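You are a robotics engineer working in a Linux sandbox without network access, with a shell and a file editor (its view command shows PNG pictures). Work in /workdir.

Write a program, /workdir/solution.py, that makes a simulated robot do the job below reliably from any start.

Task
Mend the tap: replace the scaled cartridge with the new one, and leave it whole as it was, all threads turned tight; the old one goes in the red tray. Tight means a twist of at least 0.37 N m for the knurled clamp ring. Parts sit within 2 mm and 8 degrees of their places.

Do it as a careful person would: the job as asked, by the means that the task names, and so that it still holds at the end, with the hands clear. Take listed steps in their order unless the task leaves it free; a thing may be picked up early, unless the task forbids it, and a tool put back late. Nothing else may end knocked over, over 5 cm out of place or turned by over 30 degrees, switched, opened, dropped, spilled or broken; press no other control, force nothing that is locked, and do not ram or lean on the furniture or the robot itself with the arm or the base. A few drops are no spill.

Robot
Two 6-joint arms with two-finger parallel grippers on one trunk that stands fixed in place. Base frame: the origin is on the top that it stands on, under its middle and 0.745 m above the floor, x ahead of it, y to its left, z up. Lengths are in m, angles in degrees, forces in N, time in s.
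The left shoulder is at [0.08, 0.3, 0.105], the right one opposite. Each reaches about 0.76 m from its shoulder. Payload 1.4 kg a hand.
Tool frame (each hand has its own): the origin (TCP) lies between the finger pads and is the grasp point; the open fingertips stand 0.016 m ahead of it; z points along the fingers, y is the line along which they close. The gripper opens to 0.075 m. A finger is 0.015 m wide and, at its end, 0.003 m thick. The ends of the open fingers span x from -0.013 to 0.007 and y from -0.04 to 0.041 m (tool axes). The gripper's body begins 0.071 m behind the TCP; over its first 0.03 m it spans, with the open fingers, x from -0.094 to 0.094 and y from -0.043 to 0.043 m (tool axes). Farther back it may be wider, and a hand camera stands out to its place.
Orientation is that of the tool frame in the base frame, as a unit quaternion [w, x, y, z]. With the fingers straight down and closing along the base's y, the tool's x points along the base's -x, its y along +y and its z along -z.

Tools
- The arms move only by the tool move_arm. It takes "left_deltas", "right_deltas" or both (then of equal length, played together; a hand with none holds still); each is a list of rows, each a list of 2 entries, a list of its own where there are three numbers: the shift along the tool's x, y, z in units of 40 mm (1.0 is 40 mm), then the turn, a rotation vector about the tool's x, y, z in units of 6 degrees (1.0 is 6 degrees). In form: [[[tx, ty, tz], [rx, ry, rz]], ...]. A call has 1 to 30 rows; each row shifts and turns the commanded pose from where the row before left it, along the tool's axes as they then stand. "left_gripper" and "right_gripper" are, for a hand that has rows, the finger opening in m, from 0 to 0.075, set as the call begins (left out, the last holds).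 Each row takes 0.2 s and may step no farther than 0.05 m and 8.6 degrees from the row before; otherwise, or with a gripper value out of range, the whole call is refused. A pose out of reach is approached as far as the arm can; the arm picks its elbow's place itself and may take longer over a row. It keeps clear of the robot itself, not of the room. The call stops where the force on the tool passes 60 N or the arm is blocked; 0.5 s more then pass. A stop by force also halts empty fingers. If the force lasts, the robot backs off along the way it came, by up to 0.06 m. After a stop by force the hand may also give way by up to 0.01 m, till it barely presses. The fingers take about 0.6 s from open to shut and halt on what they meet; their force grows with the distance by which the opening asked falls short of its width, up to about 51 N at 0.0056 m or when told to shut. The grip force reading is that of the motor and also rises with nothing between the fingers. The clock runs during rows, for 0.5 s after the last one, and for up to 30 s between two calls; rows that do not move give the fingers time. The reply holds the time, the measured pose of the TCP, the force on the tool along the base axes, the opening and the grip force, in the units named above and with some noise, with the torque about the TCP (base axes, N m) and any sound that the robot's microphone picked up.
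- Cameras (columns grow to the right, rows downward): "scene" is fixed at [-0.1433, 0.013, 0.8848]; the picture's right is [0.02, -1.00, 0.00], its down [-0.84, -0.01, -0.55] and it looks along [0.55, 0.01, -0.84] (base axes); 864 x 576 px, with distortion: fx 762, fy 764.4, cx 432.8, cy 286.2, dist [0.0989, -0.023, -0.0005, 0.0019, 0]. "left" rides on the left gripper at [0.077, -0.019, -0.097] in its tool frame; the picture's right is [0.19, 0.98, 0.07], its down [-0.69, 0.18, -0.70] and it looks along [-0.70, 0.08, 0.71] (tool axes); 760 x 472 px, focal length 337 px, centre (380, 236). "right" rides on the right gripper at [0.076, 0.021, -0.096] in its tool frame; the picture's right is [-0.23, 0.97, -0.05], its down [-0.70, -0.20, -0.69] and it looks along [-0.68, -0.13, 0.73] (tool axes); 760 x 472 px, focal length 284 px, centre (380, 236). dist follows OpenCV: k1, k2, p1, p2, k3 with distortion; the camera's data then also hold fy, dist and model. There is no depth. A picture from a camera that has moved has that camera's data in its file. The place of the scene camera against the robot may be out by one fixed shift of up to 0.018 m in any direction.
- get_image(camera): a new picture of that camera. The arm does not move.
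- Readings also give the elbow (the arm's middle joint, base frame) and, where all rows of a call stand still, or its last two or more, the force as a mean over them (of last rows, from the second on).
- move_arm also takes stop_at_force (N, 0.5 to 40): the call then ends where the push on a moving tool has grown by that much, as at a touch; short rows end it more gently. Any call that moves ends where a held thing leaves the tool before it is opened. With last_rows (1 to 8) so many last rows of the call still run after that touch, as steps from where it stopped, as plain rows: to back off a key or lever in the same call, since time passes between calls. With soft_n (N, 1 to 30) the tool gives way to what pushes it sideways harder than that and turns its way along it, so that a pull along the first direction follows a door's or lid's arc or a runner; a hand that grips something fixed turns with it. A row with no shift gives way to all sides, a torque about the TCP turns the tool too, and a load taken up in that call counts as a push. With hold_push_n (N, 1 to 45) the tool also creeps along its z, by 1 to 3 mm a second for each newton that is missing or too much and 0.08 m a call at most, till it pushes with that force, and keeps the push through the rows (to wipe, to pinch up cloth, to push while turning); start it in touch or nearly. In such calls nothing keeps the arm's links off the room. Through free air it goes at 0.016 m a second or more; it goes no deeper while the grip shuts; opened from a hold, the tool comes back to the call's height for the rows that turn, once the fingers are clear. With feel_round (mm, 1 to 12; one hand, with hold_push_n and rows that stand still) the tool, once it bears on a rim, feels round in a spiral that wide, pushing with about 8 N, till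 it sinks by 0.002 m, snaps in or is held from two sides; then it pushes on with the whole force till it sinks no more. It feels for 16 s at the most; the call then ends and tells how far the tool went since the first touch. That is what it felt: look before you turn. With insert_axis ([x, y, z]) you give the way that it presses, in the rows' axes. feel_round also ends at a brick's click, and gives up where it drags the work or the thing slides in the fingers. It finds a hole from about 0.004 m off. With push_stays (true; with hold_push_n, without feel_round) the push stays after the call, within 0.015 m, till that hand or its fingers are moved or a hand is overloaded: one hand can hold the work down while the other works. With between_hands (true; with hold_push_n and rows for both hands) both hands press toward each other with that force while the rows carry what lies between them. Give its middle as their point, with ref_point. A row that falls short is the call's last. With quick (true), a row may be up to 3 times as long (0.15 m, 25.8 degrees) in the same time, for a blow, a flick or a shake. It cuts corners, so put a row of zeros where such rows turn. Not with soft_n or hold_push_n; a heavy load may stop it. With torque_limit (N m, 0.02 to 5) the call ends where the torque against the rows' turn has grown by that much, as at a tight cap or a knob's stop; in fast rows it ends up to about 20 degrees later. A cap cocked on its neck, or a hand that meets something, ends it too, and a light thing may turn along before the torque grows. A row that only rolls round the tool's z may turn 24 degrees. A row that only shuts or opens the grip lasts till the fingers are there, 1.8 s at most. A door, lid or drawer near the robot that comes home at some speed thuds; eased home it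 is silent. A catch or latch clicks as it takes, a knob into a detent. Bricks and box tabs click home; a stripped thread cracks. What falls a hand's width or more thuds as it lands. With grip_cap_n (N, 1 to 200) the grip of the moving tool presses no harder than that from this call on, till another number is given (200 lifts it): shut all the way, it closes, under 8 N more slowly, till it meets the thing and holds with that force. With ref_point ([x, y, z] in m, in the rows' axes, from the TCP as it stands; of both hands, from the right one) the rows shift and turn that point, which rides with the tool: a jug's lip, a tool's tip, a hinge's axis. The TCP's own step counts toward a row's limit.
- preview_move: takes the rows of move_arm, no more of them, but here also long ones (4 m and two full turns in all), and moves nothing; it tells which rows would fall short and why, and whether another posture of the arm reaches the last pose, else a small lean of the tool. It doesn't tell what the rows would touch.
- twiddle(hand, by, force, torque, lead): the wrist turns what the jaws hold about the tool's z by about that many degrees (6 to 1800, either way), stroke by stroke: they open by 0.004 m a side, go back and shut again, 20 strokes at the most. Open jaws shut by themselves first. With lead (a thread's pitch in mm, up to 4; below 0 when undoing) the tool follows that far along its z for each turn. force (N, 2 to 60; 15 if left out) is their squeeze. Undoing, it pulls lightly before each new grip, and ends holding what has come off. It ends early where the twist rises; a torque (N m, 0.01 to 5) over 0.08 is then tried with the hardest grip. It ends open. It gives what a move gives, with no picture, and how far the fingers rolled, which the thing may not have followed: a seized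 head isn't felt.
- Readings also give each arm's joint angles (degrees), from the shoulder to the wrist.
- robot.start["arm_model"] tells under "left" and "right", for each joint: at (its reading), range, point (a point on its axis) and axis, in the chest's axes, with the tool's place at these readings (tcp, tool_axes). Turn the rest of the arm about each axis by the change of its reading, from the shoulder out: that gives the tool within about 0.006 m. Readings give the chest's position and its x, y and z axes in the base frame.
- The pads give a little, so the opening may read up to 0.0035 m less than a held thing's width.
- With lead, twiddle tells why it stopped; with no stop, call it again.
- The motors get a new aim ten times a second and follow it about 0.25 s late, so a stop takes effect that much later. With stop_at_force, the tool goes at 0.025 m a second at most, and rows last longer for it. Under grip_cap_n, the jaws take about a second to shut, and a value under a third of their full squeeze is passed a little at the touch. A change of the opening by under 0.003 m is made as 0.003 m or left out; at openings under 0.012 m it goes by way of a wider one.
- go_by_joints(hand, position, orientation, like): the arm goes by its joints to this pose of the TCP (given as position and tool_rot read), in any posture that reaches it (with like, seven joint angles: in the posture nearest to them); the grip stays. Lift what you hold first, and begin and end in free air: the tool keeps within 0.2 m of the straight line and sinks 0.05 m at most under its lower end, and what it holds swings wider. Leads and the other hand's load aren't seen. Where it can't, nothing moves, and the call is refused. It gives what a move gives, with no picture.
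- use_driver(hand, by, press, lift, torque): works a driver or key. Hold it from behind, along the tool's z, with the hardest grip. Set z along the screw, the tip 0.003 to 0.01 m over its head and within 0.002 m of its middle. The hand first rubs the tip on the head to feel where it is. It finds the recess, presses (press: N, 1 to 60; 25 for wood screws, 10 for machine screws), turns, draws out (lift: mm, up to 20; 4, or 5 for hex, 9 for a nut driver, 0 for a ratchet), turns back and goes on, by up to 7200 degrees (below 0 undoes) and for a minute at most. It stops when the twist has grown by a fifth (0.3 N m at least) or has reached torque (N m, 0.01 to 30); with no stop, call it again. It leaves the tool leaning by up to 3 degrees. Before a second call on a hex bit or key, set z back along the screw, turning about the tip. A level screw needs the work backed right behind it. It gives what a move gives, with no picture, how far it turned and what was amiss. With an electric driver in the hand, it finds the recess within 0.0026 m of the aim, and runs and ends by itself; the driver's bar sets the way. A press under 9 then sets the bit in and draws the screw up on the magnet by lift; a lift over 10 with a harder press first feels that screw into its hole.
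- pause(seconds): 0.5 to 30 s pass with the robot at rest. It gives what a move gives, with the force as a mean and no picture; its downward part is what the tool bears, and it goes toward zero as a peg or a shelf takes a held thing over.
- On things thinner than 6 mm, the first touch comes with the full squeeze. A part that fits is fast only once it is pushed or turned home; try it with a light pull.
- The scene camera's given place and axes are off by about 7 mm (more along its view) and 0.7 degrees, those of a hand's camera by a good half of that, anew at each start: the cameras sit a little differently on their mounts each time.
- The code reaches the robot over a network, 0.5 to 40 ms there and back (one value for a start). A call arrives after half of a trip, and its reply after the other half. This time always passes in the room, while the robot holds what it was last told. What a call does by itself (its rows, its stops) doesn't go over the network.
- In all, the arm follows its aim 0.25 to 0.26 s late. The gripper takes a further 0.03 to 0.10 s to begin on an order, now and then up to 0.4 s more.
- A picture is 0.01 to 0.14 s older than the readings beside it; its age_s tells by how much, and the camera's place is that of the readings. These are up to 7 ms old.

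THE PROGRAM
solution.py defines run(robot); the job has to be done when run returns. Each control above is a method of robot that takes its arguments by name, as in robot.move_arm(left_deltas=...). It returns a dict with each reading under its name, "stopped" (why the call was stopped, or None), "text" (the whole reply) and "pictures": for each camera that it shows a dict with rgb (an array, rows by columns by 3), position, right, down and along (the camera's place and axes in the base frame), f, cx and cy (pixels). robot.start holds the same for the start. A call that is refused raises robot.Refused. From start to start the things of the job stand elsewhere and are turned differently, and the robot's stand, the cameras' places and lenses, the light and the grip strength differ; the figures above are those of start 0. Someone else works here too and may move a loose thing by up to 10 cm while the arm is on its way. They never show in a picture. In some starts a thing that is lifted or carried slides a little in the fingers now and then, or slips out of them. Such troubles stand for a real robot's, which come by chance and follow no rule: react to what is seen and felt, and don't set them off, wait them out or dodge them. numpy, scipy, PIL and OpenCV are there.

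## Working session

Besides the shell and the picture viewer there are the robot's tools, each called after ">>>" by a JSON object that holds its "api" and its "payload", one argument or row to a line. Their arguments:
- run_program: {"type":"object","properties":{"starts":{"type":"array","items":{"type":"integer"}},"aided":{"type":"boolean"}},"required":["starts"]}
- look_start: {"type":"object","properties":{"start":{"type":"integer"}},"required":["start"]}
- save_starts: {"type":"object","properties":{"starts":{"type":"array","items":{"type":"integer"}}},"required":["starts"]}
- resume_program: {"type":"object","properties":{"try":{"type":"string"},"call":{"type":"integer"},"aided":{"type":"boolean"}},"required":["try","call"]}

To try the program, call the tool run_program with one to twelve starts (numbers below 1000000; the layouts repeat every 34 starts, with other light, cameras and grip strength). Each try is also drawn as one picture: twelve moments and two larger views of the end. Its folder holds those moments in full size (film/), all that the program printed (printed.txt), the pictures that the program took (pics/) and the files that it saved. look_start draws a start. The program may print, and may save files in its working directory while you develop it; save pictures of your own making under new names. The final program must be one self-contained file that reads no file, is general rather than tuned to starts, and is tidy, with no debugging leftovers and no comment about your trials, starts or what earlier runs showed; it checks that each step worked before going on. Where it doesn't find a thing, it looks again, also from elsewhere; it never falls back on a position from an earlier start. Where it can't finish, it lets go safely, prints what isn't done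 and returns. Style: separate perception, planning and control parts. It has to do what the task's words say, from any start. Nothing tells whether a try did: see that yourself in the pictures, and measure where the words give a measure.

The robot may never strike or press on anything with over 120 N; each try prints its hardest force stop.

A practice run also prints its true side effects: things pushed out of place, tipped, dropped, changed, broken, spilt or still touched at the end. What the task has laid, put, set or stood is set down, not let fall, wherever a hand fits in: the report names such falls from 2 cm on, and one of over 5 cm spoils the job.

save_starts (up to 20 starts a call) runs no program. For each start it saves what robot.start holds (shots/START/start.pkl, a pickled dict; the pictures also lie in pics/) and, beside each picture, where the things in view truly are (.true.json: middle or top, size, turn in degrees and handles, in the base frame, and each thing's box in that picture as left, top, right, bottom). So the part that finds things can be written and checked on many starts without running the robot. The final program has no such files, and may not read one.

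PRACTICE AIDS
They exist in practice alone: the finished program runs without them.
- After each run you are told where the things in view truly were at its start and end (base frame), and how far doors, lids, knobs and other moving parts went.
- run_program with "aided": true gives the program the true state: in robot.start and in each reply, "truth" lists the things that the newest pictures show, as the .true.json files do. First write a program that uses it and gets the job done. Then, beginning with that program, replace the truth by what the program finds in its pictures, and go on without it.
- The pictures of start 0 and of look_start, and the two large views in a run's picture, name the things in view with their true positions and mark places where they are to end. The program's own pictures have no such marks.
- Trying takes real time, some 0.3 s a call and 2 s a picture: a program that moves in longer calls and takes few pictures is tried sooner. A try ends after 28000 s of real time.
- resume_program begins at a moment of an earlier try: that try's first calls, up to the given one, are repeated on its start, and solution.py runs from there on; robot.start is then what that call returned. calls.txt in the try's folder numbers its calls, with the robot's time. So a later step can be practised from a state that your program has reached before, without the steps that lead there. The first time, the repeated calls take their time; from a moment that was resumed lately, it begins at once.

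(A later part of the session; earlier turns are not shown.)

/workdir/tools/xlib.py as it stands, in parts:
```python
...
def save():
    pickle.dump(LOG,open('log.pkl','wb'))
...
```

>>> {"api": "run_program", "payload": {
  "starts": [264,265,266,267,268,269,270,271,272,273,274,275]
}}

```text
start 264: the program ran to its end; ended at 539 s after 368 calls; force stops 0; side effects: none; picture: runs/069_start264/film.png
truly, at the start (base frame, m): spare basin mixer middle [0.295, 0.1, 0.058], turned -157.0 degrees; new cartridge middle [0.381, 0.28, 0.036], turned -161.0 degrees; dome cover middle [0.308, 0.07, 0.119], turned -157.0 degrees; mixer lever middle [0.295, 0.101, 0.155], turned -157.0 degrees; lever plug middle [0.308, 0.07, 0.165], turned -157.0 degrees; red tray top [0.201, -0.1, 0.002], turned -121.0 degrees; orange t-shirt middle [0.379, -0.216, 0.02], its own corners (two of the hem, then the upper outer ends) [[0.432, -0.231, 0.001], [0.372, -0.218, 0.0], [0.395, -0.148, -0.001], [0.336, -0.332, 0.0]], the middle of its top edge [0.321, -0.213, 0.0], 22% lying open; grey spares tray middle [0.467, 0.286, 0.004], turned -133.0 degrees; red tray middle [0.201, -0.1, 0.012], turned -121.0 degrees; mixer leaflet middle [0.599, 0.022, 0.131], turned -131.0 degrees
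truly, at the end (base frame, m): spare basin mixer middle [0.295, 0.101, 0.058], turned -157.0 degrees; dome cover middle [0.308, 0.071, 0.119], turned -157.0 degrees; mixer lever middle [0.295, 0.102, 0.155], turned -158.0 degrees; lever plug middle [0.308, 0.071, 0.165], turned -158.0 degrees; scaled cartridge middle [0.201, -0.095, 0.036], turned -160.0 degrees; red tray top [0.201, -0.1, 0.002], turned -121.0 degrees; orange t-shirt middle [0.379, -0.216, 0.02], its own corners (two of the hem, then the upper outer ends) [[0.432, -0.231, 0.001], [0.372, -0.218, 0.0], [0.395, -0.148, -0.001], [0.336, -0.332, 0.0]], the middle of its top edge [0.321, -0.213, 0.0], 22% lying open; grey spares tray middle [0.468, 0.286, 0.004], turned -133.0 degrees; red tray middle [0.201, -0.1, 0.012], turned -121.0 degrees
The tap is mended.

start 265: the program ran to its end; ended at 608 s after 400 calls; force stops 0; side effects: none; picture: runs/069_start265/film.png
truly, at the start (base frame, m): spare basin mixer middle [0.266, 0.058, 0.051], turned -86.0 degrees; new cartridge middle [0.187, 0.238, 0.029], turned 57.0 degrees; dome cover middle [0.298, 0.061, 0.112], turned -86.0 degrees; mixer lever middle [0.265, 0.058, 0.148], turned -86.0 degrees; lever plug middle [0.298, 0.061, 0.158], turned -86.0 degrees; mixer leaflet middle [0.516, 0.216, 0.124], turned -86.0 degrees; grey spares tray middle [0.269, 0.282, -0.003], turned -86.0 degrees; red tray middle [0.339, -0.131, 0.005], turned -67.0 degrees; orange t-shirt middle [0.538, -0.115, 0.013], its own corners (two of the hem, then the upper outer ends) [[0.586, -0.087, -0.006], [0.535, -0.121, -0.007], [0.5, -0.057, -0.008], [0.593, -0.225, -0.007]], the middle of its top edge [0.496, -0.154, -0.007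], 22% lying open
truly, at the end (base frame, m): spare basin mixer middle [0.266, 0.058, 0.051], turned -84.0 degrees; dome cover middle [0.298, 0.062, 0.112], turned -84.0 degrees; mixer lever middle [0.265, 0.058, 0.148], turned -84.0 degrees; lever plug middle [0.298, 0.062, 0.158], turned -84.0 degrees; scaled cartridge middle [0.315, -0.142, 0.029], turned -60.0 degrees; red tray top [0.339, -0.131, -0.005], turned -67.0 degrees; grey spares tray middle [0.269, 0.282, -0.003], turned -86.0 degrees; mixer leaflet middle [0.516, 0.216, 0.124], turned -86.0 degrees; red tray middle [0.339, -0.131, 0.005], turned -67.0 degrees; orange t-shirt middle [0.538, -0.115, 0.013], its own corners (two of the hem, then the upper outer ends) [[0.586, -0.087, -0.006], [0.535, -0.121, -0.007], [0.5, -0.057, -0.008], [0.593, -0.225, -0.007]], the middle of its top edge [0.496, -0.154, -0.007], 22% lying open
The tap is mended.

start 266: the program ran to its end; ended at 653 s after 438 calls; force stops 0; side effects: none; picture: runs/069_start266/film.png
truly, at the start (base frame, m): spare basin mixer middle [0.341, 0.189, 0.055], turned -89.0 degrees; new cartridge middle [0.212, 0.371, 0.033], turned 128.0 degrees; dome cover middle [0.373, 0.189, 0.116], turned -89.0 degrees; mixer lever middle [0.34, 0.189, 0.152], turned -89.0 degrees; lever plug middle [0.373, 0.189, 0.162], turned -89.0 degrees; red tray top [0.297, -0.008, -0.001], turned -103.0 degrees; mixer leaflet middle [0.555, 0.331, 0.128], turned -91.0 degrees; grey spares tray middle [0.306, 0.416, 0.001], turned -86.0 degrees; red tray middle [0.297, -0.008, 0.009], turned -103.0 degrees; orange t-shirt middle [0.558, 0.0, 0.017], its own corners (two of the hem, then the upper outer ends) [[0.609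, 0.023, -0.002], [0.554, -0.005, -0.003], [0.526, 0.062, -0.004], [0.601, -0.115, -0.003]], the middle of its top edge [0.513, -0.034, -0.003], 22% lying open
truly, at the end (base frame, m): spare basin mixer middle [0.341, 0.189, 0.055], turned -89.0 degrees; dome cover middle [0.373, 0.19, 0.116], turned -88.0 degrees; mixer lever middle [0.34, 0.188, 0.152], turned -88.0 degrees; lever plug middle [0.373, 0.19, 0.162], turned -88.0 degrees; grey spares tray middle [0.306, 0.416, 0.001], turned -86.0 degrees; mixer leaflet middle [0.555, 0.331, 0.128], turned -91.0 degrees; red tray middle [0.297, -0.008, 0.009], turned -103.0 degrees
Trouble: a pose was out of reach
The tap is mended.

start 267: the program ran to its end; ended at 549 s after 385 calls; force stops 0; side effects: none; picture: runs/069_start267/film.png
truly, at the start (base frame, m): spare basin mixer middle [0.211, 0.101, 0.057], turned -94.0 degrees; new cartridge middle [0.25, 0.238, 0.035], turned 133.0 degrees; dome cover middle [0.243, 0.099, 0.117], turned -94.0 degrees; mixer lever middle [0.21, 0.101, 0.154], turned -94.0 degrees; lever plug middle [0.243, 0.099, 0.163], turned -94.0 degrees; red tray top [0.354, -0.122, 0.001], turned -84.0 degrees; grey spares tray middle [0.311, 0.295, 0.003], turned -85.0 degrees; mixer leaflet middle [0.544, 0.307, 0.129], turned -86.0 degrees; red tray middle [0.354, -0.122, 0.011], turned -84.0 degrees; orange t-shirt middle [0.572, -0.092, 0.018], its own corners (two of the hem, then the upper outer ends) [[0.62, -0.064, 0.0], [0.569, -0.098, -0.002], [0.535, -0.033, -0.002], [0.625, -0.203, -0.002]], the middle of its top edge [0.53, -0.13, -0.002], 22% lying open
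truly, at the end (base frame, m): spare basin mixer middle [0.211, 0.101, 0.057], turned -94.0 degrees; dome cover middle [0.243, 0.099, 0.117], turned -93.0 degrees; mixer lever middle [0.21, 0.101, 0.154], turned -94.0 degrees; lever plug middle [0.243, 0.099, 0.163], turned -94.0 degrees; grey spares tray middle [0.311, 0.295, 0.003], turned -85.0 degrees; mixer leaflet middle [0.544, 0.307, 0.129], turned -86.0 degrees; red tray middle [0.354, -0.122, 0.011], turned -84.0 degrees; orange t-shirt middle [0.572, -0.092, 0.018], its own corners (two of the hem, then the upper outer ends) [[0.62, -0.064, 0.0], [0.569, -0.098, -0.002], [0.535, -0.033, -0.002], [0.625, -0.203, -0.002]], the middle of its top edge [0.53, -0.13, -0.002], 22% lying open
The tap is mended.

start 268: the program ran to its end; ended at 661 s after 432 calls; force stops 0; side effects: none; picture: runs/069_start268/film.png
truly, at the start (base frame, m): spare basin mixer middle [0.305, 0.122, 0.058], turned -70.0 degrees; new cartridge middle [0.29, 0.333, 0.036], turned -12.0 degrees; dome cover middle [0.335, 0.133, 0.118], turned -70.0 degrees; mixer lever middle [0.304, 0.122, 0.155], turned -70.0 degrees; lever plug middle [0.335, 0.133, 0.164], turned -70.0 degrees; red tray top [0.328, -0.068, 0.002], turned -99.0 degrees; grey spares tray middle [0.358, 0.386, 0.004], turned -95.0 degrees; mixer leaflet middle [0.595, 0.252, 0.13], turned -96.0 degrees; red tray middle [0.328, -0.068, 0.012], turned -99.0 degrees; orange t-shirt middle [0.546, -0.083, 0.019], its own corners (two of the hem, then the upper outer ends) [[0.598, -0.064, 0.001], [0.541, -0.089, -0.001], [0.518, -0.019, -0.001], [0.579, -0.201, -0.001]], the middle of its top edge [0.497, -0.114, -0.001], 22%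 lying open
truly, at the end (base frame, m): spare basin mixer middle [0.305, 0.122, 0.058], turned -70.0 degrees; dome cover middle [0.335, 0.133, 0.118], turned -70.0 degrees; mixer lever middle [0.304, 0.122, 0.155], turned -71.0 degrees; lever plug middle [0.335, 0.133, 0.164], turned -71.0 degrees; grey spares tray middle [0.358, 0.386, 0.004], turned -95.0 degrees; mixer leaflet middle [0.595, 0.252, 0.13], turned -96.0 degrees; red tray middle [0.328, -0.068, 0.012], turned -99.0 degrees; orange t-shirt middle [0.546, -0.083, 0.019], its own corners (two of the hem, then the upper outer ends) [[0.598, -0.064, 0.001], [0.541, -0.089, -0.001], [0.518, -0.019, -0.001], [0.579, -0.201, -0.001]], the middle of its top edge [0.497, -0.114, -0.001], 22% lying open
Trouble: the lever slipped out of the fingers
Trouble: the old cartridge slipped out of the fingers
The tap is mended.

start 269: the program ran to its end; ended at 564 s after 397 calls; force stops 0; side effects: none; picture: runs/069_start269/film.png
truly, at the start (base frame, m): spare basin mixer middle [0.341, 0.164, 0.056], turned -104.0 degrees; new cartridge middle [0.254, 0.343, 0.034], turned 41.0 degrees; dome cover middle [0.372, 0.156, 0.117], turned -104.0 degrees; mixer lever middle [0.34, 0.164, 0.153], turned -104.0 degrees; lever plug middle [0.372, 0.156, 0.163], turned -104.0 degrees; red tray top [0.341, -0.07, 0.0], turned -80.0 degrees; grey spares tray middle [0.331, 0.378, 0.002], turned -97.0 degrees; mixer leaflet middle [0.589, 0.33, 0.129], turned -89.0 degrees; red tray middle [0.341, -0.07, 0.01], turned -80.0 degrees; orange t-shirt middle [0.575, -0.048, 0.018], its own corners (two of the hem, then the upper outer ends) [[0.624, -0.023, -0.001], [0.571, -0.054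, -0.002], [0.54, 0.012, -0.003], [0.624, -0.161, -0.002]], the middle of its top edge [0.531, -0.086, -0.002], 22% lying open
truly, at the end (base frame, m): spare basin mixer middle [0.341, 0.164, 0.056], turned -104.0 degrees; dome cover middle [0.372, 0.156, 0.117], turned -101.0 degrees; mixer lever middle [0.34, 0.164, 0.153], turned -104.0 degrees; lever plug middle [0.372, 0.156, 0.163], turned -104.0 degrees; scaled cartridge middle [0.339, -0.066, 0.034], turned -140.0 degrees; red tray top [0.341, -0.07, 0.0], turned -80.0 degrees; grey spares tray middle [0.331, 0.378, 0.002], turned -97.0 degrees; mixer leaflet middle [0.589, 0.33, 0.129], turned -89.0 degrees; red tray middle [0.341, -0.07, 0.01], turned -80.0 degrees
The tap is mended.

start 270: the program ran to its end; ended at 619 s after 399 calls; force stops 0; side effects: none; picture: runs/069_start270/film.png
truly, at the start (base frame, m): spare basin mixer middle [0.303, 0.16, 0.055], turned -93.0 degrees; new cartridge middle [0.18, 0.344, 0.033], turned 70.0 degrees; dome cover middle [0.335, 0.158, 0.116], turned -93.0 degrees; mixer lever middle [0.301, 0.16, 0.152], turned -93.0 degrees; lever plug middle [0.335, 0.158, 0.162], turned -93.0 degrees; red tray top [0.324, -0.048, -0.001], turned -99.0 degrees; mixer leaflet middle [0.533, 0.343, 0.128], turned -90.0 degrees; grey spares tray middle [0.279, 0.37, 0.001], turned -97.0 degrees; orange t-shirt middle [0.517, -0.064, 0.017], its own corners (two of the hem, then the upper outer ends) [[0.568, -0.042, -0.002], [0.513, -0.07, -0.003], [0.486, -0.002, -0.004], [0.559, -0.18, -0.003]], the middle of its top edge [0.471, -0.099, -0.003], 22% lying open; red tray middle [0.324, -0.048, 0.009], turned -99.0 degrees
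truly, at the end (base frame, m): spare basin mixer middle [0.303, 0.161, 0.055], turned -94.0 degrees; dome cover middle [0.335, 0.159, 0.116], turned -95.0 degrees; mixer lever middle [0.302, 0.162, 0.152], turned -94.0 degrees; lever plug middle [0.335, 0.159, 0.162], turned -94.0 degrees; scaled cartridge middle [0.323, -0.046, 0.033], turned -141.0 degrees; red tray top [0.324, -0.048, -0.001], turned -99.0 degrees; grey spares tray middle [0.279, 0.37, 0.001], turned -97.0 degrees; mixer leaflet middle [0.533, 0.343, 0.128], turned -90.0 degrees; red tray middle [0.324, -0.048, 0.009], turned -99.0 degrees; orange t-shirt middle [0.517, -0.064, 0.017], its own corners (two of the hem, then the upper outer ends) [[0.568, -0.042, -0.002], [0.513, -0.07, -0.003], [0.486, -0.002, -0.004], [0.559, -0.18, -0.003]], the middle of its top edge [0.471, -0.099, -0.003], 22% lying open
The tap is mended.

start 271: the program ran to its end; ended at 574 s after 386 calls; force stops 0; side effects: none; picture: runs/069_start271/film.png
truly, at the start (base frame, m): spare basin mixer middle [0.258, 0.122, 0.056], turned -95.0 degrees; new cartridge middle [0.406, 0.259, 0.034], turned -29.0 degrees; dome cover middle [0.29, 0.119, 0.116], turned -95.0 degrees; mixer lever middle [0.257, 0.122, 0.153], turned -95.0 degrees; lever plug middle [0.29, 0.119, 0.163], turned -95.0 degrees; red tray top [0.224, -0.128, 0.0], turned -129.0 degrees; orange t-shirt middle [0.381, -0.247, 0.018], its own corners (two of the hem, then the upper outer ends) [[0.434, -0.261, -0.001], [0.374, -0.249, -0.003], [0.395, -0.179, -0.003], [0.34, -0.363, -0.003]], the middle of its top edge [0.323, -0.245, -0.002], 22% lying open; grey spares tray middle [0.48, 0.276, 0.002], turned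 -109.0 degrees; red tray middle [0.224, -0.128, 0.01], turned -129.0 degrees; mixer leaflet middle [0.629, 0.038, 0.128], turned -130.0 degrees
truly, at the end (base frame, m): spare basin mixer middle [0.258, 0.122, 0.056], turned -95.0 degrees; dome cover middle [0.29, 0.119, 0.116], turned -96.0 degrees; mixer lever middle [0.257, 0.122, 0.153], turned -95.0 degrees; lever plug middle [0.29, 0.119, 0.163], turned -95.0 degrees; scaled cartridge middle [0.223, -0.123, 0.034], turned -160.0 degrees; red tray top [0.224, -0.128, 0.0], turned -129.0 degrees; orange t-shirt middle [0.381, -0.247, 0.018], its own corners (two of the hem, then the upper outer ends) [[0.434, -0.261, -0.001], [0.374, -0.249, -0.003], [0.395, -0.179, -0.003], [0.34, -0.363, -0.003]], the middle of its top edge [0.323, -0.245, -0.002], 22% lying open; grey spares tray middle [0.48, 0.276, 0.002], turned -109.0 degrees; red tray middle [0.224, -0.128, 0.01], turned -129.0 degrees
The tap is mended.

start 272: the program ran to its end; ended at 574 s after 377 calls; force stops 0; side effects: none; picture: runs/069_start272/film.png
truly, at the start (base frame, m): spare basin mixer middle [0.307, 0.074, 0.055], turned -125.0 degrees; new cartridge middle [0.359, 0.284, 0.033], turned -17.0 degrees; dome cover middle [0.333, 0.056, 0.115], turned -125.0 degrees; mixer lever middle [0.306, 0.075, 0.152], turned -125.0 degrees; lever plug middle [0.333, 0.056, 0.162], turned -125.0 degrees; red tray top [0.148, -0.054, -0.001], turned -131.0 degrees; grey spares tray middle [0.431, 0.299, 0.001], turned -123.0 degrees; orange t-shirt middle [0.337, -0.19, 0.017], its own corners (two of the hem, then the upper outer ends) [[0.39, -0.205, -0.002], [0.33, -0.192, -0.004], [0.352, -0.121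, -0.004], [0.296, -0.306, -0.004]], the middle of its top edge [0.279, -0.187, -0.003], 22% lying open; mixer leaflet middle [0.59, 0.073, 0.127], turned -128.0 degrees; red tray middle [0.148, -0.054, 0.009], turned -131.0 degrees
truly, at the end (base frame, m): spare basin mixer middle [0.305, 0.074, 0.055], turned -122.0 degrees; dome cover middle [0.332, 0.057, 0.115], turned -122.0 degrees; mixer lever middle [0.304, 0.075, 0.152], turned -122.0 degrees; lever plug middle [0.332, 0.057, 0.162], turned -122.0 degrees; scaled cartridge middle [0.147, -0.047, 0.033], turned 178.0 degrees; red tray top [0.148, -0.054, -0.001], turned -131.0 degrees; grey spares tray middle [0.431, 0.299, 0.001], turned -123.0 degrees; orange t-shirt middle [0.337, -0.19, 0.016], its own corners (two of the hem, then the upper outer ends) [[0.39, -0.204, -0.002], [0.33, -0.192, -0.004], [0.352, -0.121, -0.004], [0.296, -0.306, -0.004]], the middle of its top edge [0.28, -0.187, -0.004], 22% lying open; mixer leaflet middle [0.59, 0.073, 0.127], turned -128.0 degrees; red tray middle [0.148, -0.054, 0.009], turned -131.0 degrees
The tap is mended.

start 273: the program ran to its end; ended at 617 s after 431 calls; force stops 0; side effects: none; picture: runs/069_start273/film.png
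truly, at the start (base frame, m): spare basin mixer middle [0.229, 0.077, 0.053], turned -103.0 degrees; new cartridge middle [0.17, 0.27, 0.031], turned 84.0 degrees; dome cover middle [0.26, 0.07, 0.113], turned -103.0 degrees; mixer lever middle [0.228, 0.078, 0.15], turned -103.0 degrees; lever plug middle [0.26, 0.07, 0.16], turned -103.0 degrees; red tray top [0.276, -0.106, -0.003], turned -90.0 degrees; mixer leaflet middle [0.527, 0.263, 0.125], turned -92.0 degrees; grey spares tray middle [0.267, 0.294, -0.001], turned -94.0 degrees; orange t-shirt middle [0.524, -0.137, 0.015], its own corners (two of the hem, then the upper outer ends) [[0.573, -0.112, -0.004], [0.52, -0.143, -0.006], [0.489, -0.077, -0.006], [0.572, -0.25, -0.006]], the middle of its top edge [0.48, -0.174, -0.005], 22% lying open; red tray middle [0.276, -0.106, 0.007], turned -90.0 degrees
truly, at the end (base frame, m): spare basin mixer middle [0.229, 0.077, 0.053], turned -102.0 degrees; dome cover middle [0.26, 0.071, 0.113], turned -119.0 degrees; mixer lever middle [0.228, 0.078, 0.15], turned -103.0 degrees; lever plug middle [0.26, 0.071, 0.16], turned -103.0 degrees; scaled cartridge middle [0.262, -0.126, 0.031], turned -159.0 degrees; red tray top [0.276, -0.106, -0.003], turned -90.0 degrees; grey spares tray middle [0.267, 0.294, -0.001], turned -94.0 degrees; mixer leaflet middle [0.527, 0.263, 0.125], turned -92.0 degrees; red tray middle [0.276, -0.106, 0.007], turned -90.0 degrees; orange t-shirt middle [0.524, -0.137, 0.015], its own corners (two of the hem, then the upper outer ends) [[0.573, -0.112, -0.004], [0.52, -0.143, -0.006], [0.489, -0.077, -0.006], [0.572, -0.25, -0.006]], the middle of its top edge [0.48, -0.174, -0.005], 22% lying open
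Trouble: the dome slipped out of the fingers
The tap is mended.

start 274: the program ran to its end; ended at 596 s after 398 calls; force stops 0; side effects: none; picture: runs/069_start274/film.png
truly, at the start (base frame, m): spare basin mixer middle [0.334, 0.132, 0.051], turned -115.0 degrees; new cartridge middle [0.219, 0.317, 0.029], turned -60.0 degrees; dome cover middle [0.363, 0.118, 0.111], turned -115.0 degrees; mixer lever middle [0.333, 0.133, 0.148], turned -115.0 degrees; lever plug middle [0.363, 0.118, 0.158], turned -115.0 degrees; red tray top [0.316, -0.099, -0.005], turned -74.0 degrees; mixer leaflet middle [0.544, 0.254, 0.123], turned -84.0 degrees; grey spares tray middle [0.271, 0.372, -0.003], turned -77.0 degrees; red tray middle [0.316, -0.099, 0.005], turned -74.0 degrees; orange t-shirt middle [0.534, -0.066, 0.013], its own corners (two of the hem, then the upper outer ends) [[0.583, -0.041, -0.006], [0.53, -0.072, -0.008], [0.498, -0.006, -0.008], [0.583, -0.179, -0.008]], the middle of its top edge [0.49, -0.103, -0.007], 22% lying open
truly, at the end (base frame, m): spare basin mixer middle [0.333, 0.132, 0.051], turned -113.0 degrees; dome cover middle [0.363, 0.12, 0.111], turned -122.0 degrees; mixer lever middle [0.332, 0.133, 0.148], turned -113.0 degrees; lever plug middle [0.363, 0.12, 0.158], turned -113.0 degrees; scaled cartridge middle [0.315, -0.097, 0.029], turned -139.0 degrees; red tray top [0.316, -0.099, -0.005], turned -74.0 degrees; grey spares tray middle [0.272, 0.372, -0.003], turned -77.0 degrees; mixer leaflet middle [0.544, 0.254, 0.123], turned -84.0 degrees; red tray middle [0.316, -0.099, 0.005], turned -74.0 degrees; orange t-shirt middle [0.534, -0.066, 0.013], its own corners (two of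 the hem, then the upper outer ends) [[0.583, -0.041, -0.006], [0.53, -0.072, -0.008], [0.498, -0.006, -0.008], [0.583, -0.179, -0.008]], the middle of its top edge [0.49, -0.103, -0.007], 22% lying open
Trouble: the dome is not where it was
The tap is mended.

start 275: the program ran to its end; ended at 600 s after 409 calls; force stops 1, the hardest at 60 N; side effects: none; picture: runs/069_start275/film.png
truly, at the start (base frame, m): spare basin mixer middle [0.36, 0.126, 0.053], turned -84.0 degrees; new cartridge middle [0.24, 0.309, 0.031], turned -108.0 degrees; dome cover middle [0.392, 0.129, 0.114], turned -84.0 degrees; mixer lever middle [0.359, 0.126, 0.15], turned -84.0 degrees; lever plug middle [0.392, 0.129, 0.16], turned -84.0 degrees; red tray top [0.342, -0.089, -0.003], turned -94.0 degrees; grey spares tray middle [0.301, 0.375, -0.001], turned -87.0 degrees; mixer leaflet middle [0.589, 0.242, 0.126], turned -90.0 degrees; red tray middle [0.342, -0.089, 0.007], turned -94.0 degrees; orange t-shirt middle [0.559, -0.079, 0.015], its own corners (two of the hem, then the upper outer ends) [[0.61, -0.057, -0.004], [0.555, -0.085, -0.005], [0.528, -0.016, -0.006], [0.6, -0.195, -0.005]], the middle of its top edge [0.513, -0.113, -0.005], 22% lying open
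truly, at the end (base frame, m): spare basin mixer middle [0.36, 0.126, 0.053], turned -83.0 degrees; dome cover middle [0.392, 0.13, 0.114], turned -83.0 degrees; mixer lever middle [0.359, 0.126, 0.15], turned -84.0 degrees; lever plug middle [0.392, 0.13, 0.16], turned -84.0 degrees; scaled cartridge middle [0.339, -0.086, 0.031], turned -140.0 degrees; red tray top [0.342, -0.089, -0.003], turned -94.0 degrees; grey spares tray middle [0.301, 0.375, -0.001], turned -87.0 degrees; mixer leaflet middle [0.589, 0.242, 0.126], turned -90.0 degrees; red tray middle [0.342, -0.089, 0.007], turned -94.0 degrees; orange t-shirt middle [0.559, -0.079, 0.015], its own corners (two of the hem, then the upper outer ends) [[0.61, -0.057, -0.004], [0.555, -0.085, -0.005], [0.528, -0.016, -0.006], [0.6, -0.195, -0.005]], the middle of its top edge [0.513, -0.113, -0.005], 22% lying open
The tap is mended.
```

```bash
cd /workdir; for s in 266 267 268; do ls runs/069_start$s; ls runs/069_start$s/pics | tail -6; ls runs/069_start$s/film | tail -4; done
```

```text
calls.txt
film
film.png
pics
printed.txt
solution.py
477_left.json
477_left.png
478_right.json
478_right.png
484_right.json
484_right.png
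08_358s.png
09_500s.png
10_587s.png
11_653s.png
calls.txt
film
film.png
pics
printed.txt
solution.py
420_left.json
420_left.png
421_right.json
421_right.png
427_right.json
427_right.png
08_277s.png
09_346s.png
10_454s.png
11_549s.png
calls.txt
film
film.png
pics
printed.txt
solution.py
466_left.json
466_left.png
467_right.json
467_right.png
473_right.json
473_right.png
08_331s.png
09_414s.png
10_550s.png
11_661s.png
```

View /workdir/runs/069_start266/film.png

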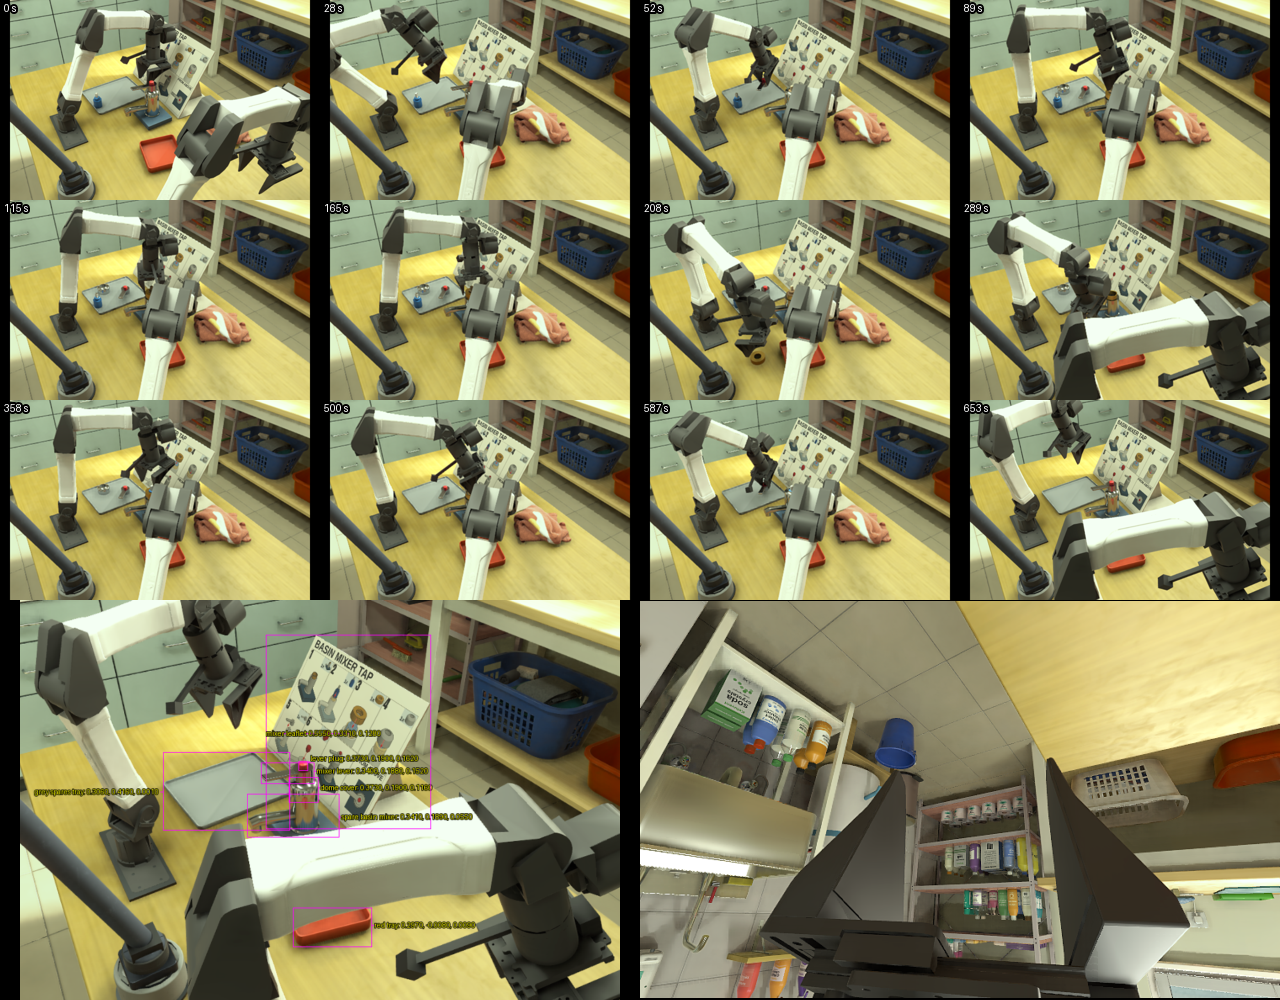

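```bash
cd /workdir && for s in 266 267 268; do echo $s; ls runs/069_start$s/pics | grep png | tail -12 | tr '\n' ' '; echo; ls runs/069_start$s/pics | grep scene.png | tr '\n' ' '; echo; tail -4 runs/069_start$s/calls.txt | cut -c1-150; done
python3 - <<'P'
from PIL import Image
import glob
ims=[]
for s in (266,267,268):
    r=sorted(glob.glob(f'runs/069_start{s}/pics/*_right.png'))[-1]
    sc=sorted(glob.glob(f'runs/069_start{s}/pics/*_scene.png'))[-1]
    ims.append((Image.open(r).convert('RGB').resize((608,378)),Image.open(sc).convert('RGB').resize((567,378))))
W=Image.new('RGB',(608+567,378*3))
for i,(a,b) in enumerate(ims):
    W.paste(a,(0,378*i));W.paste(b,(608,378*i))
W.save('/tmp/chk069.png')
P
```

```text
266
427_left.png 428_right.png 430_left.png 433_left.png 442_left.png 444_left.png 450_left.png 456_left.png 463_left.png 477_left.png 478_right.png 484_right.png 
000_scene.png 003_scene.png 007_scene.png 008_scene.png 
435 646.9 s move_arm
436 650.0 s move_arm
437 650.0 s get_image
438 653.3 s move_arm
267
367_right.png 370_left.png 373_left.png 379_left.png 381_left.png 387_left.png 403_left.png 404_right.png 406_left.png 420_left.png 421_right.png 427_right.png 
000_scene.png 003_scene.png 007_scene.png 008_scene.png 
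382 544.6 s move_arm
383 546.9 s move_arm
384 546.9 s get_image
385 549.4 s move_arm
268
425_left.png 432_left.png 435_left.png 438_left.png 443_right.png 445_right.png 449_left.png 451_left.png 453_left.png 466_left.png 467_right.png 473_right.png 
000_scene.png 003_scene.png 007_scene.png 008_scene.png 050_scene.png 
429 655.2 s move_arm
430 657.8 s move_arm
431 657.8 s get_image
432 660.7 s move_arm
```

View /tmp/chk069.png

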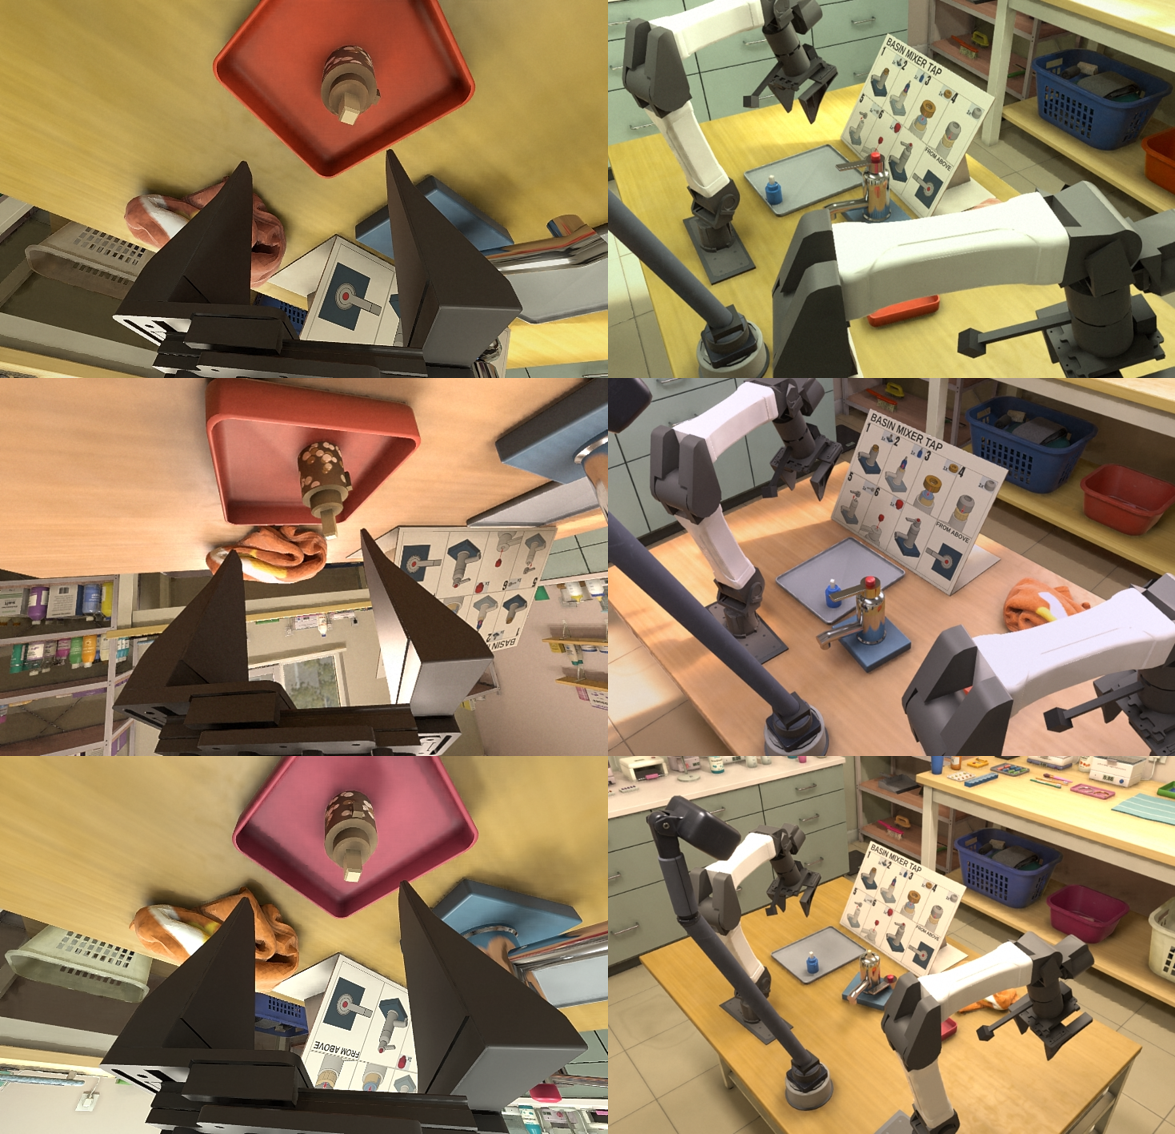

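```bash
cd /workdir; echo ---; grep -n -i -v -E "^[0-9]+ [0-9.]+ s (move_arm|get_image|preview_move|go_by_joints|pause|twiddle)$" runs/069_start275/calls.txt | cut -c1-200 | tail -12; echo ---; tail -60 runs/069_start275/calls.txt | tr '\n' ';' | cut -c1-1800; echo; grep -n -i "dome" src/d_models.py src/j_job.py | cut -c1-170 | head -40
```

```text
---
---
350 530.6 s move_arm;351 530.6 s get_image;352 531.6 s move_arm;353 533.0 s move_arm;354 533.0 s get_image;355 534.4 s move_arm;356 535.9 s move_arm;357 537.0 s move_arm;358 537.8 s move_arm;359 540.6 s move_arm;360 540.6 s get_image;361 542.2 s move_arm;362 542.2 s get_image;363 543.7 s move_arm;364 543.7 s get_image;365 545.1 s move_arm;366 545.9 s move_arm;367 547.4 s move_arm;368 549.0 s move_arm;369 551.4 s move_arm;370 551.4 s get_image;371 553.4 s move_arm;372 556.0 s move_arm;373 557.5 s move_arm;374 558.7 s move_arm;375 559.8 s move_arm;376 561.0 s move_arm;377 562.1 s move_arm;378 563.3 s move_arm;379 564.5 s move_arm;380 565.2 s move_arm;381 567.0 s move_arm;382 568.1 s move_arm;383 569.5 s move_arm;384 569.5 s get_image;385 570.2 s get_image;386 572.4 s move_arm;387 572.4 s get_image;388 573.6 s move_arm;389 574.3 s move_arm;390 575.5 s move_arm;391 577.2 s move_arm;392 578.4 s move_arm;393 579.6 s move_arm;394 580.8 s move_arm;395 581.6 s move_arm;396 582.3 s go_by_joints;397 583.1 s go_by_joints;398 583.9 s move_arm;399 585.0 s move_arm;400 586.2 s move_arm;401 586.2 s get_image;402 586.8 s get_image;403 588.2 s move_arm;404 589.8 s move_arm;405 592.9 s move_arm;406 595.1 s move_arm;407 597.5 s move_arm;408 597.6 s get_image;409 600.4 s move_arm;

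src/d_models.py:174:DOME = Part("dome",
src/j_job.py:623:                ("take off the dome", self.put_aside, world.dome),
src/j_job.py:628:                ("put on the dome", self.push_on, world.dome),
```

View /workdir/runs/069_start273/film.png

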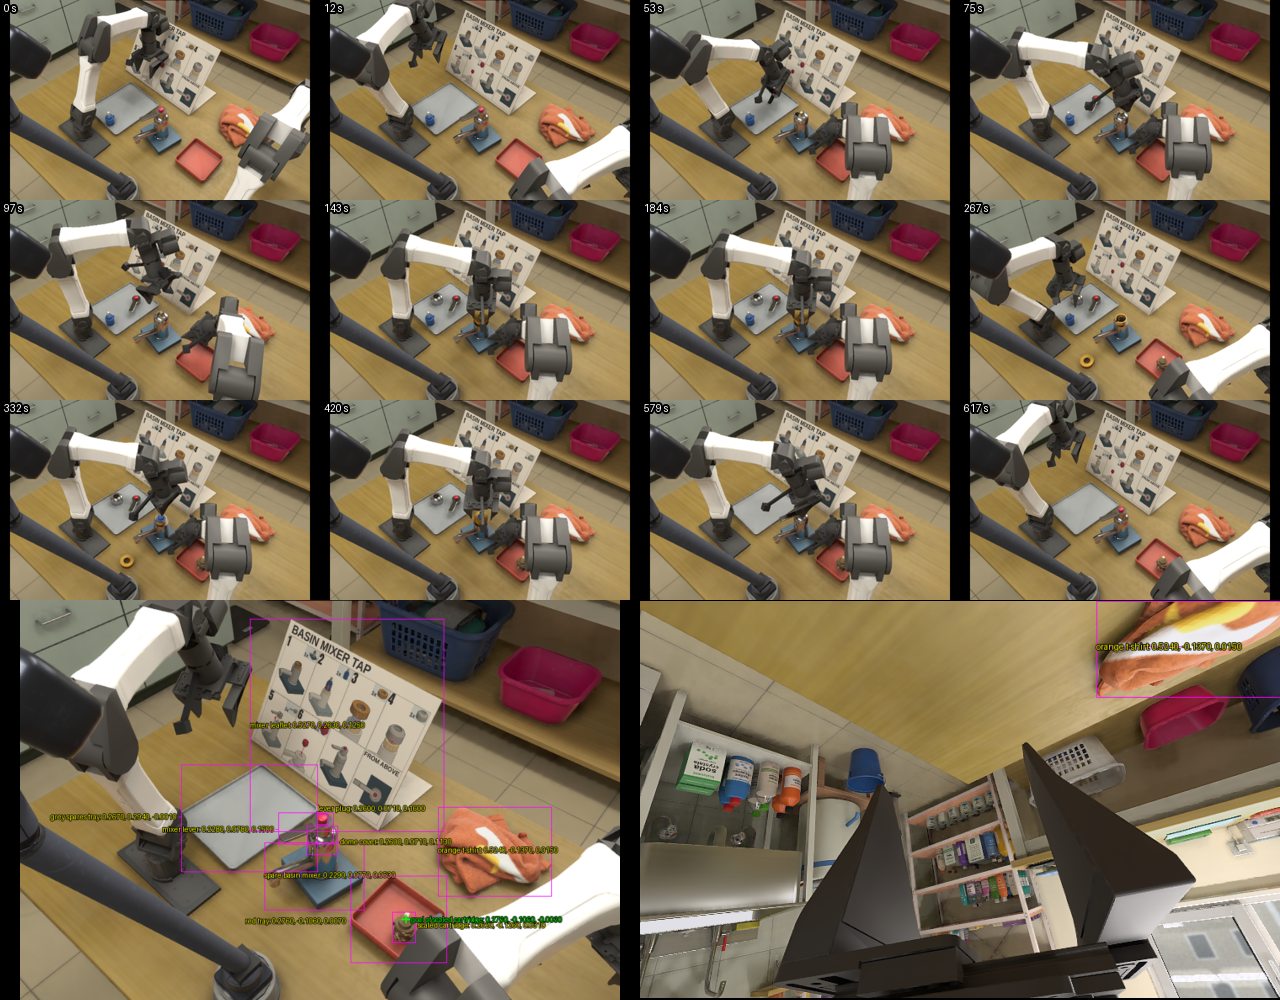

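```bash
cd /workdir && cmp solution.py runs/069_start275/solution.py && cmp solution.py runs/067_start252/solution.py && cmp solution.py bak/solution_ctx13c_final.py && echo "identical to the tested build" && grep -n -E "^(import|from) " solution.py
```

```text
identical to the tested build
7:import contextlib
8:import copy
9:import itertools
11:import cv2
12:import numpy as np
13:from scipy import ndimage
14:from scipy.spatial import ConvexHull
15:from scipy.spatial.transform import Rotation
```

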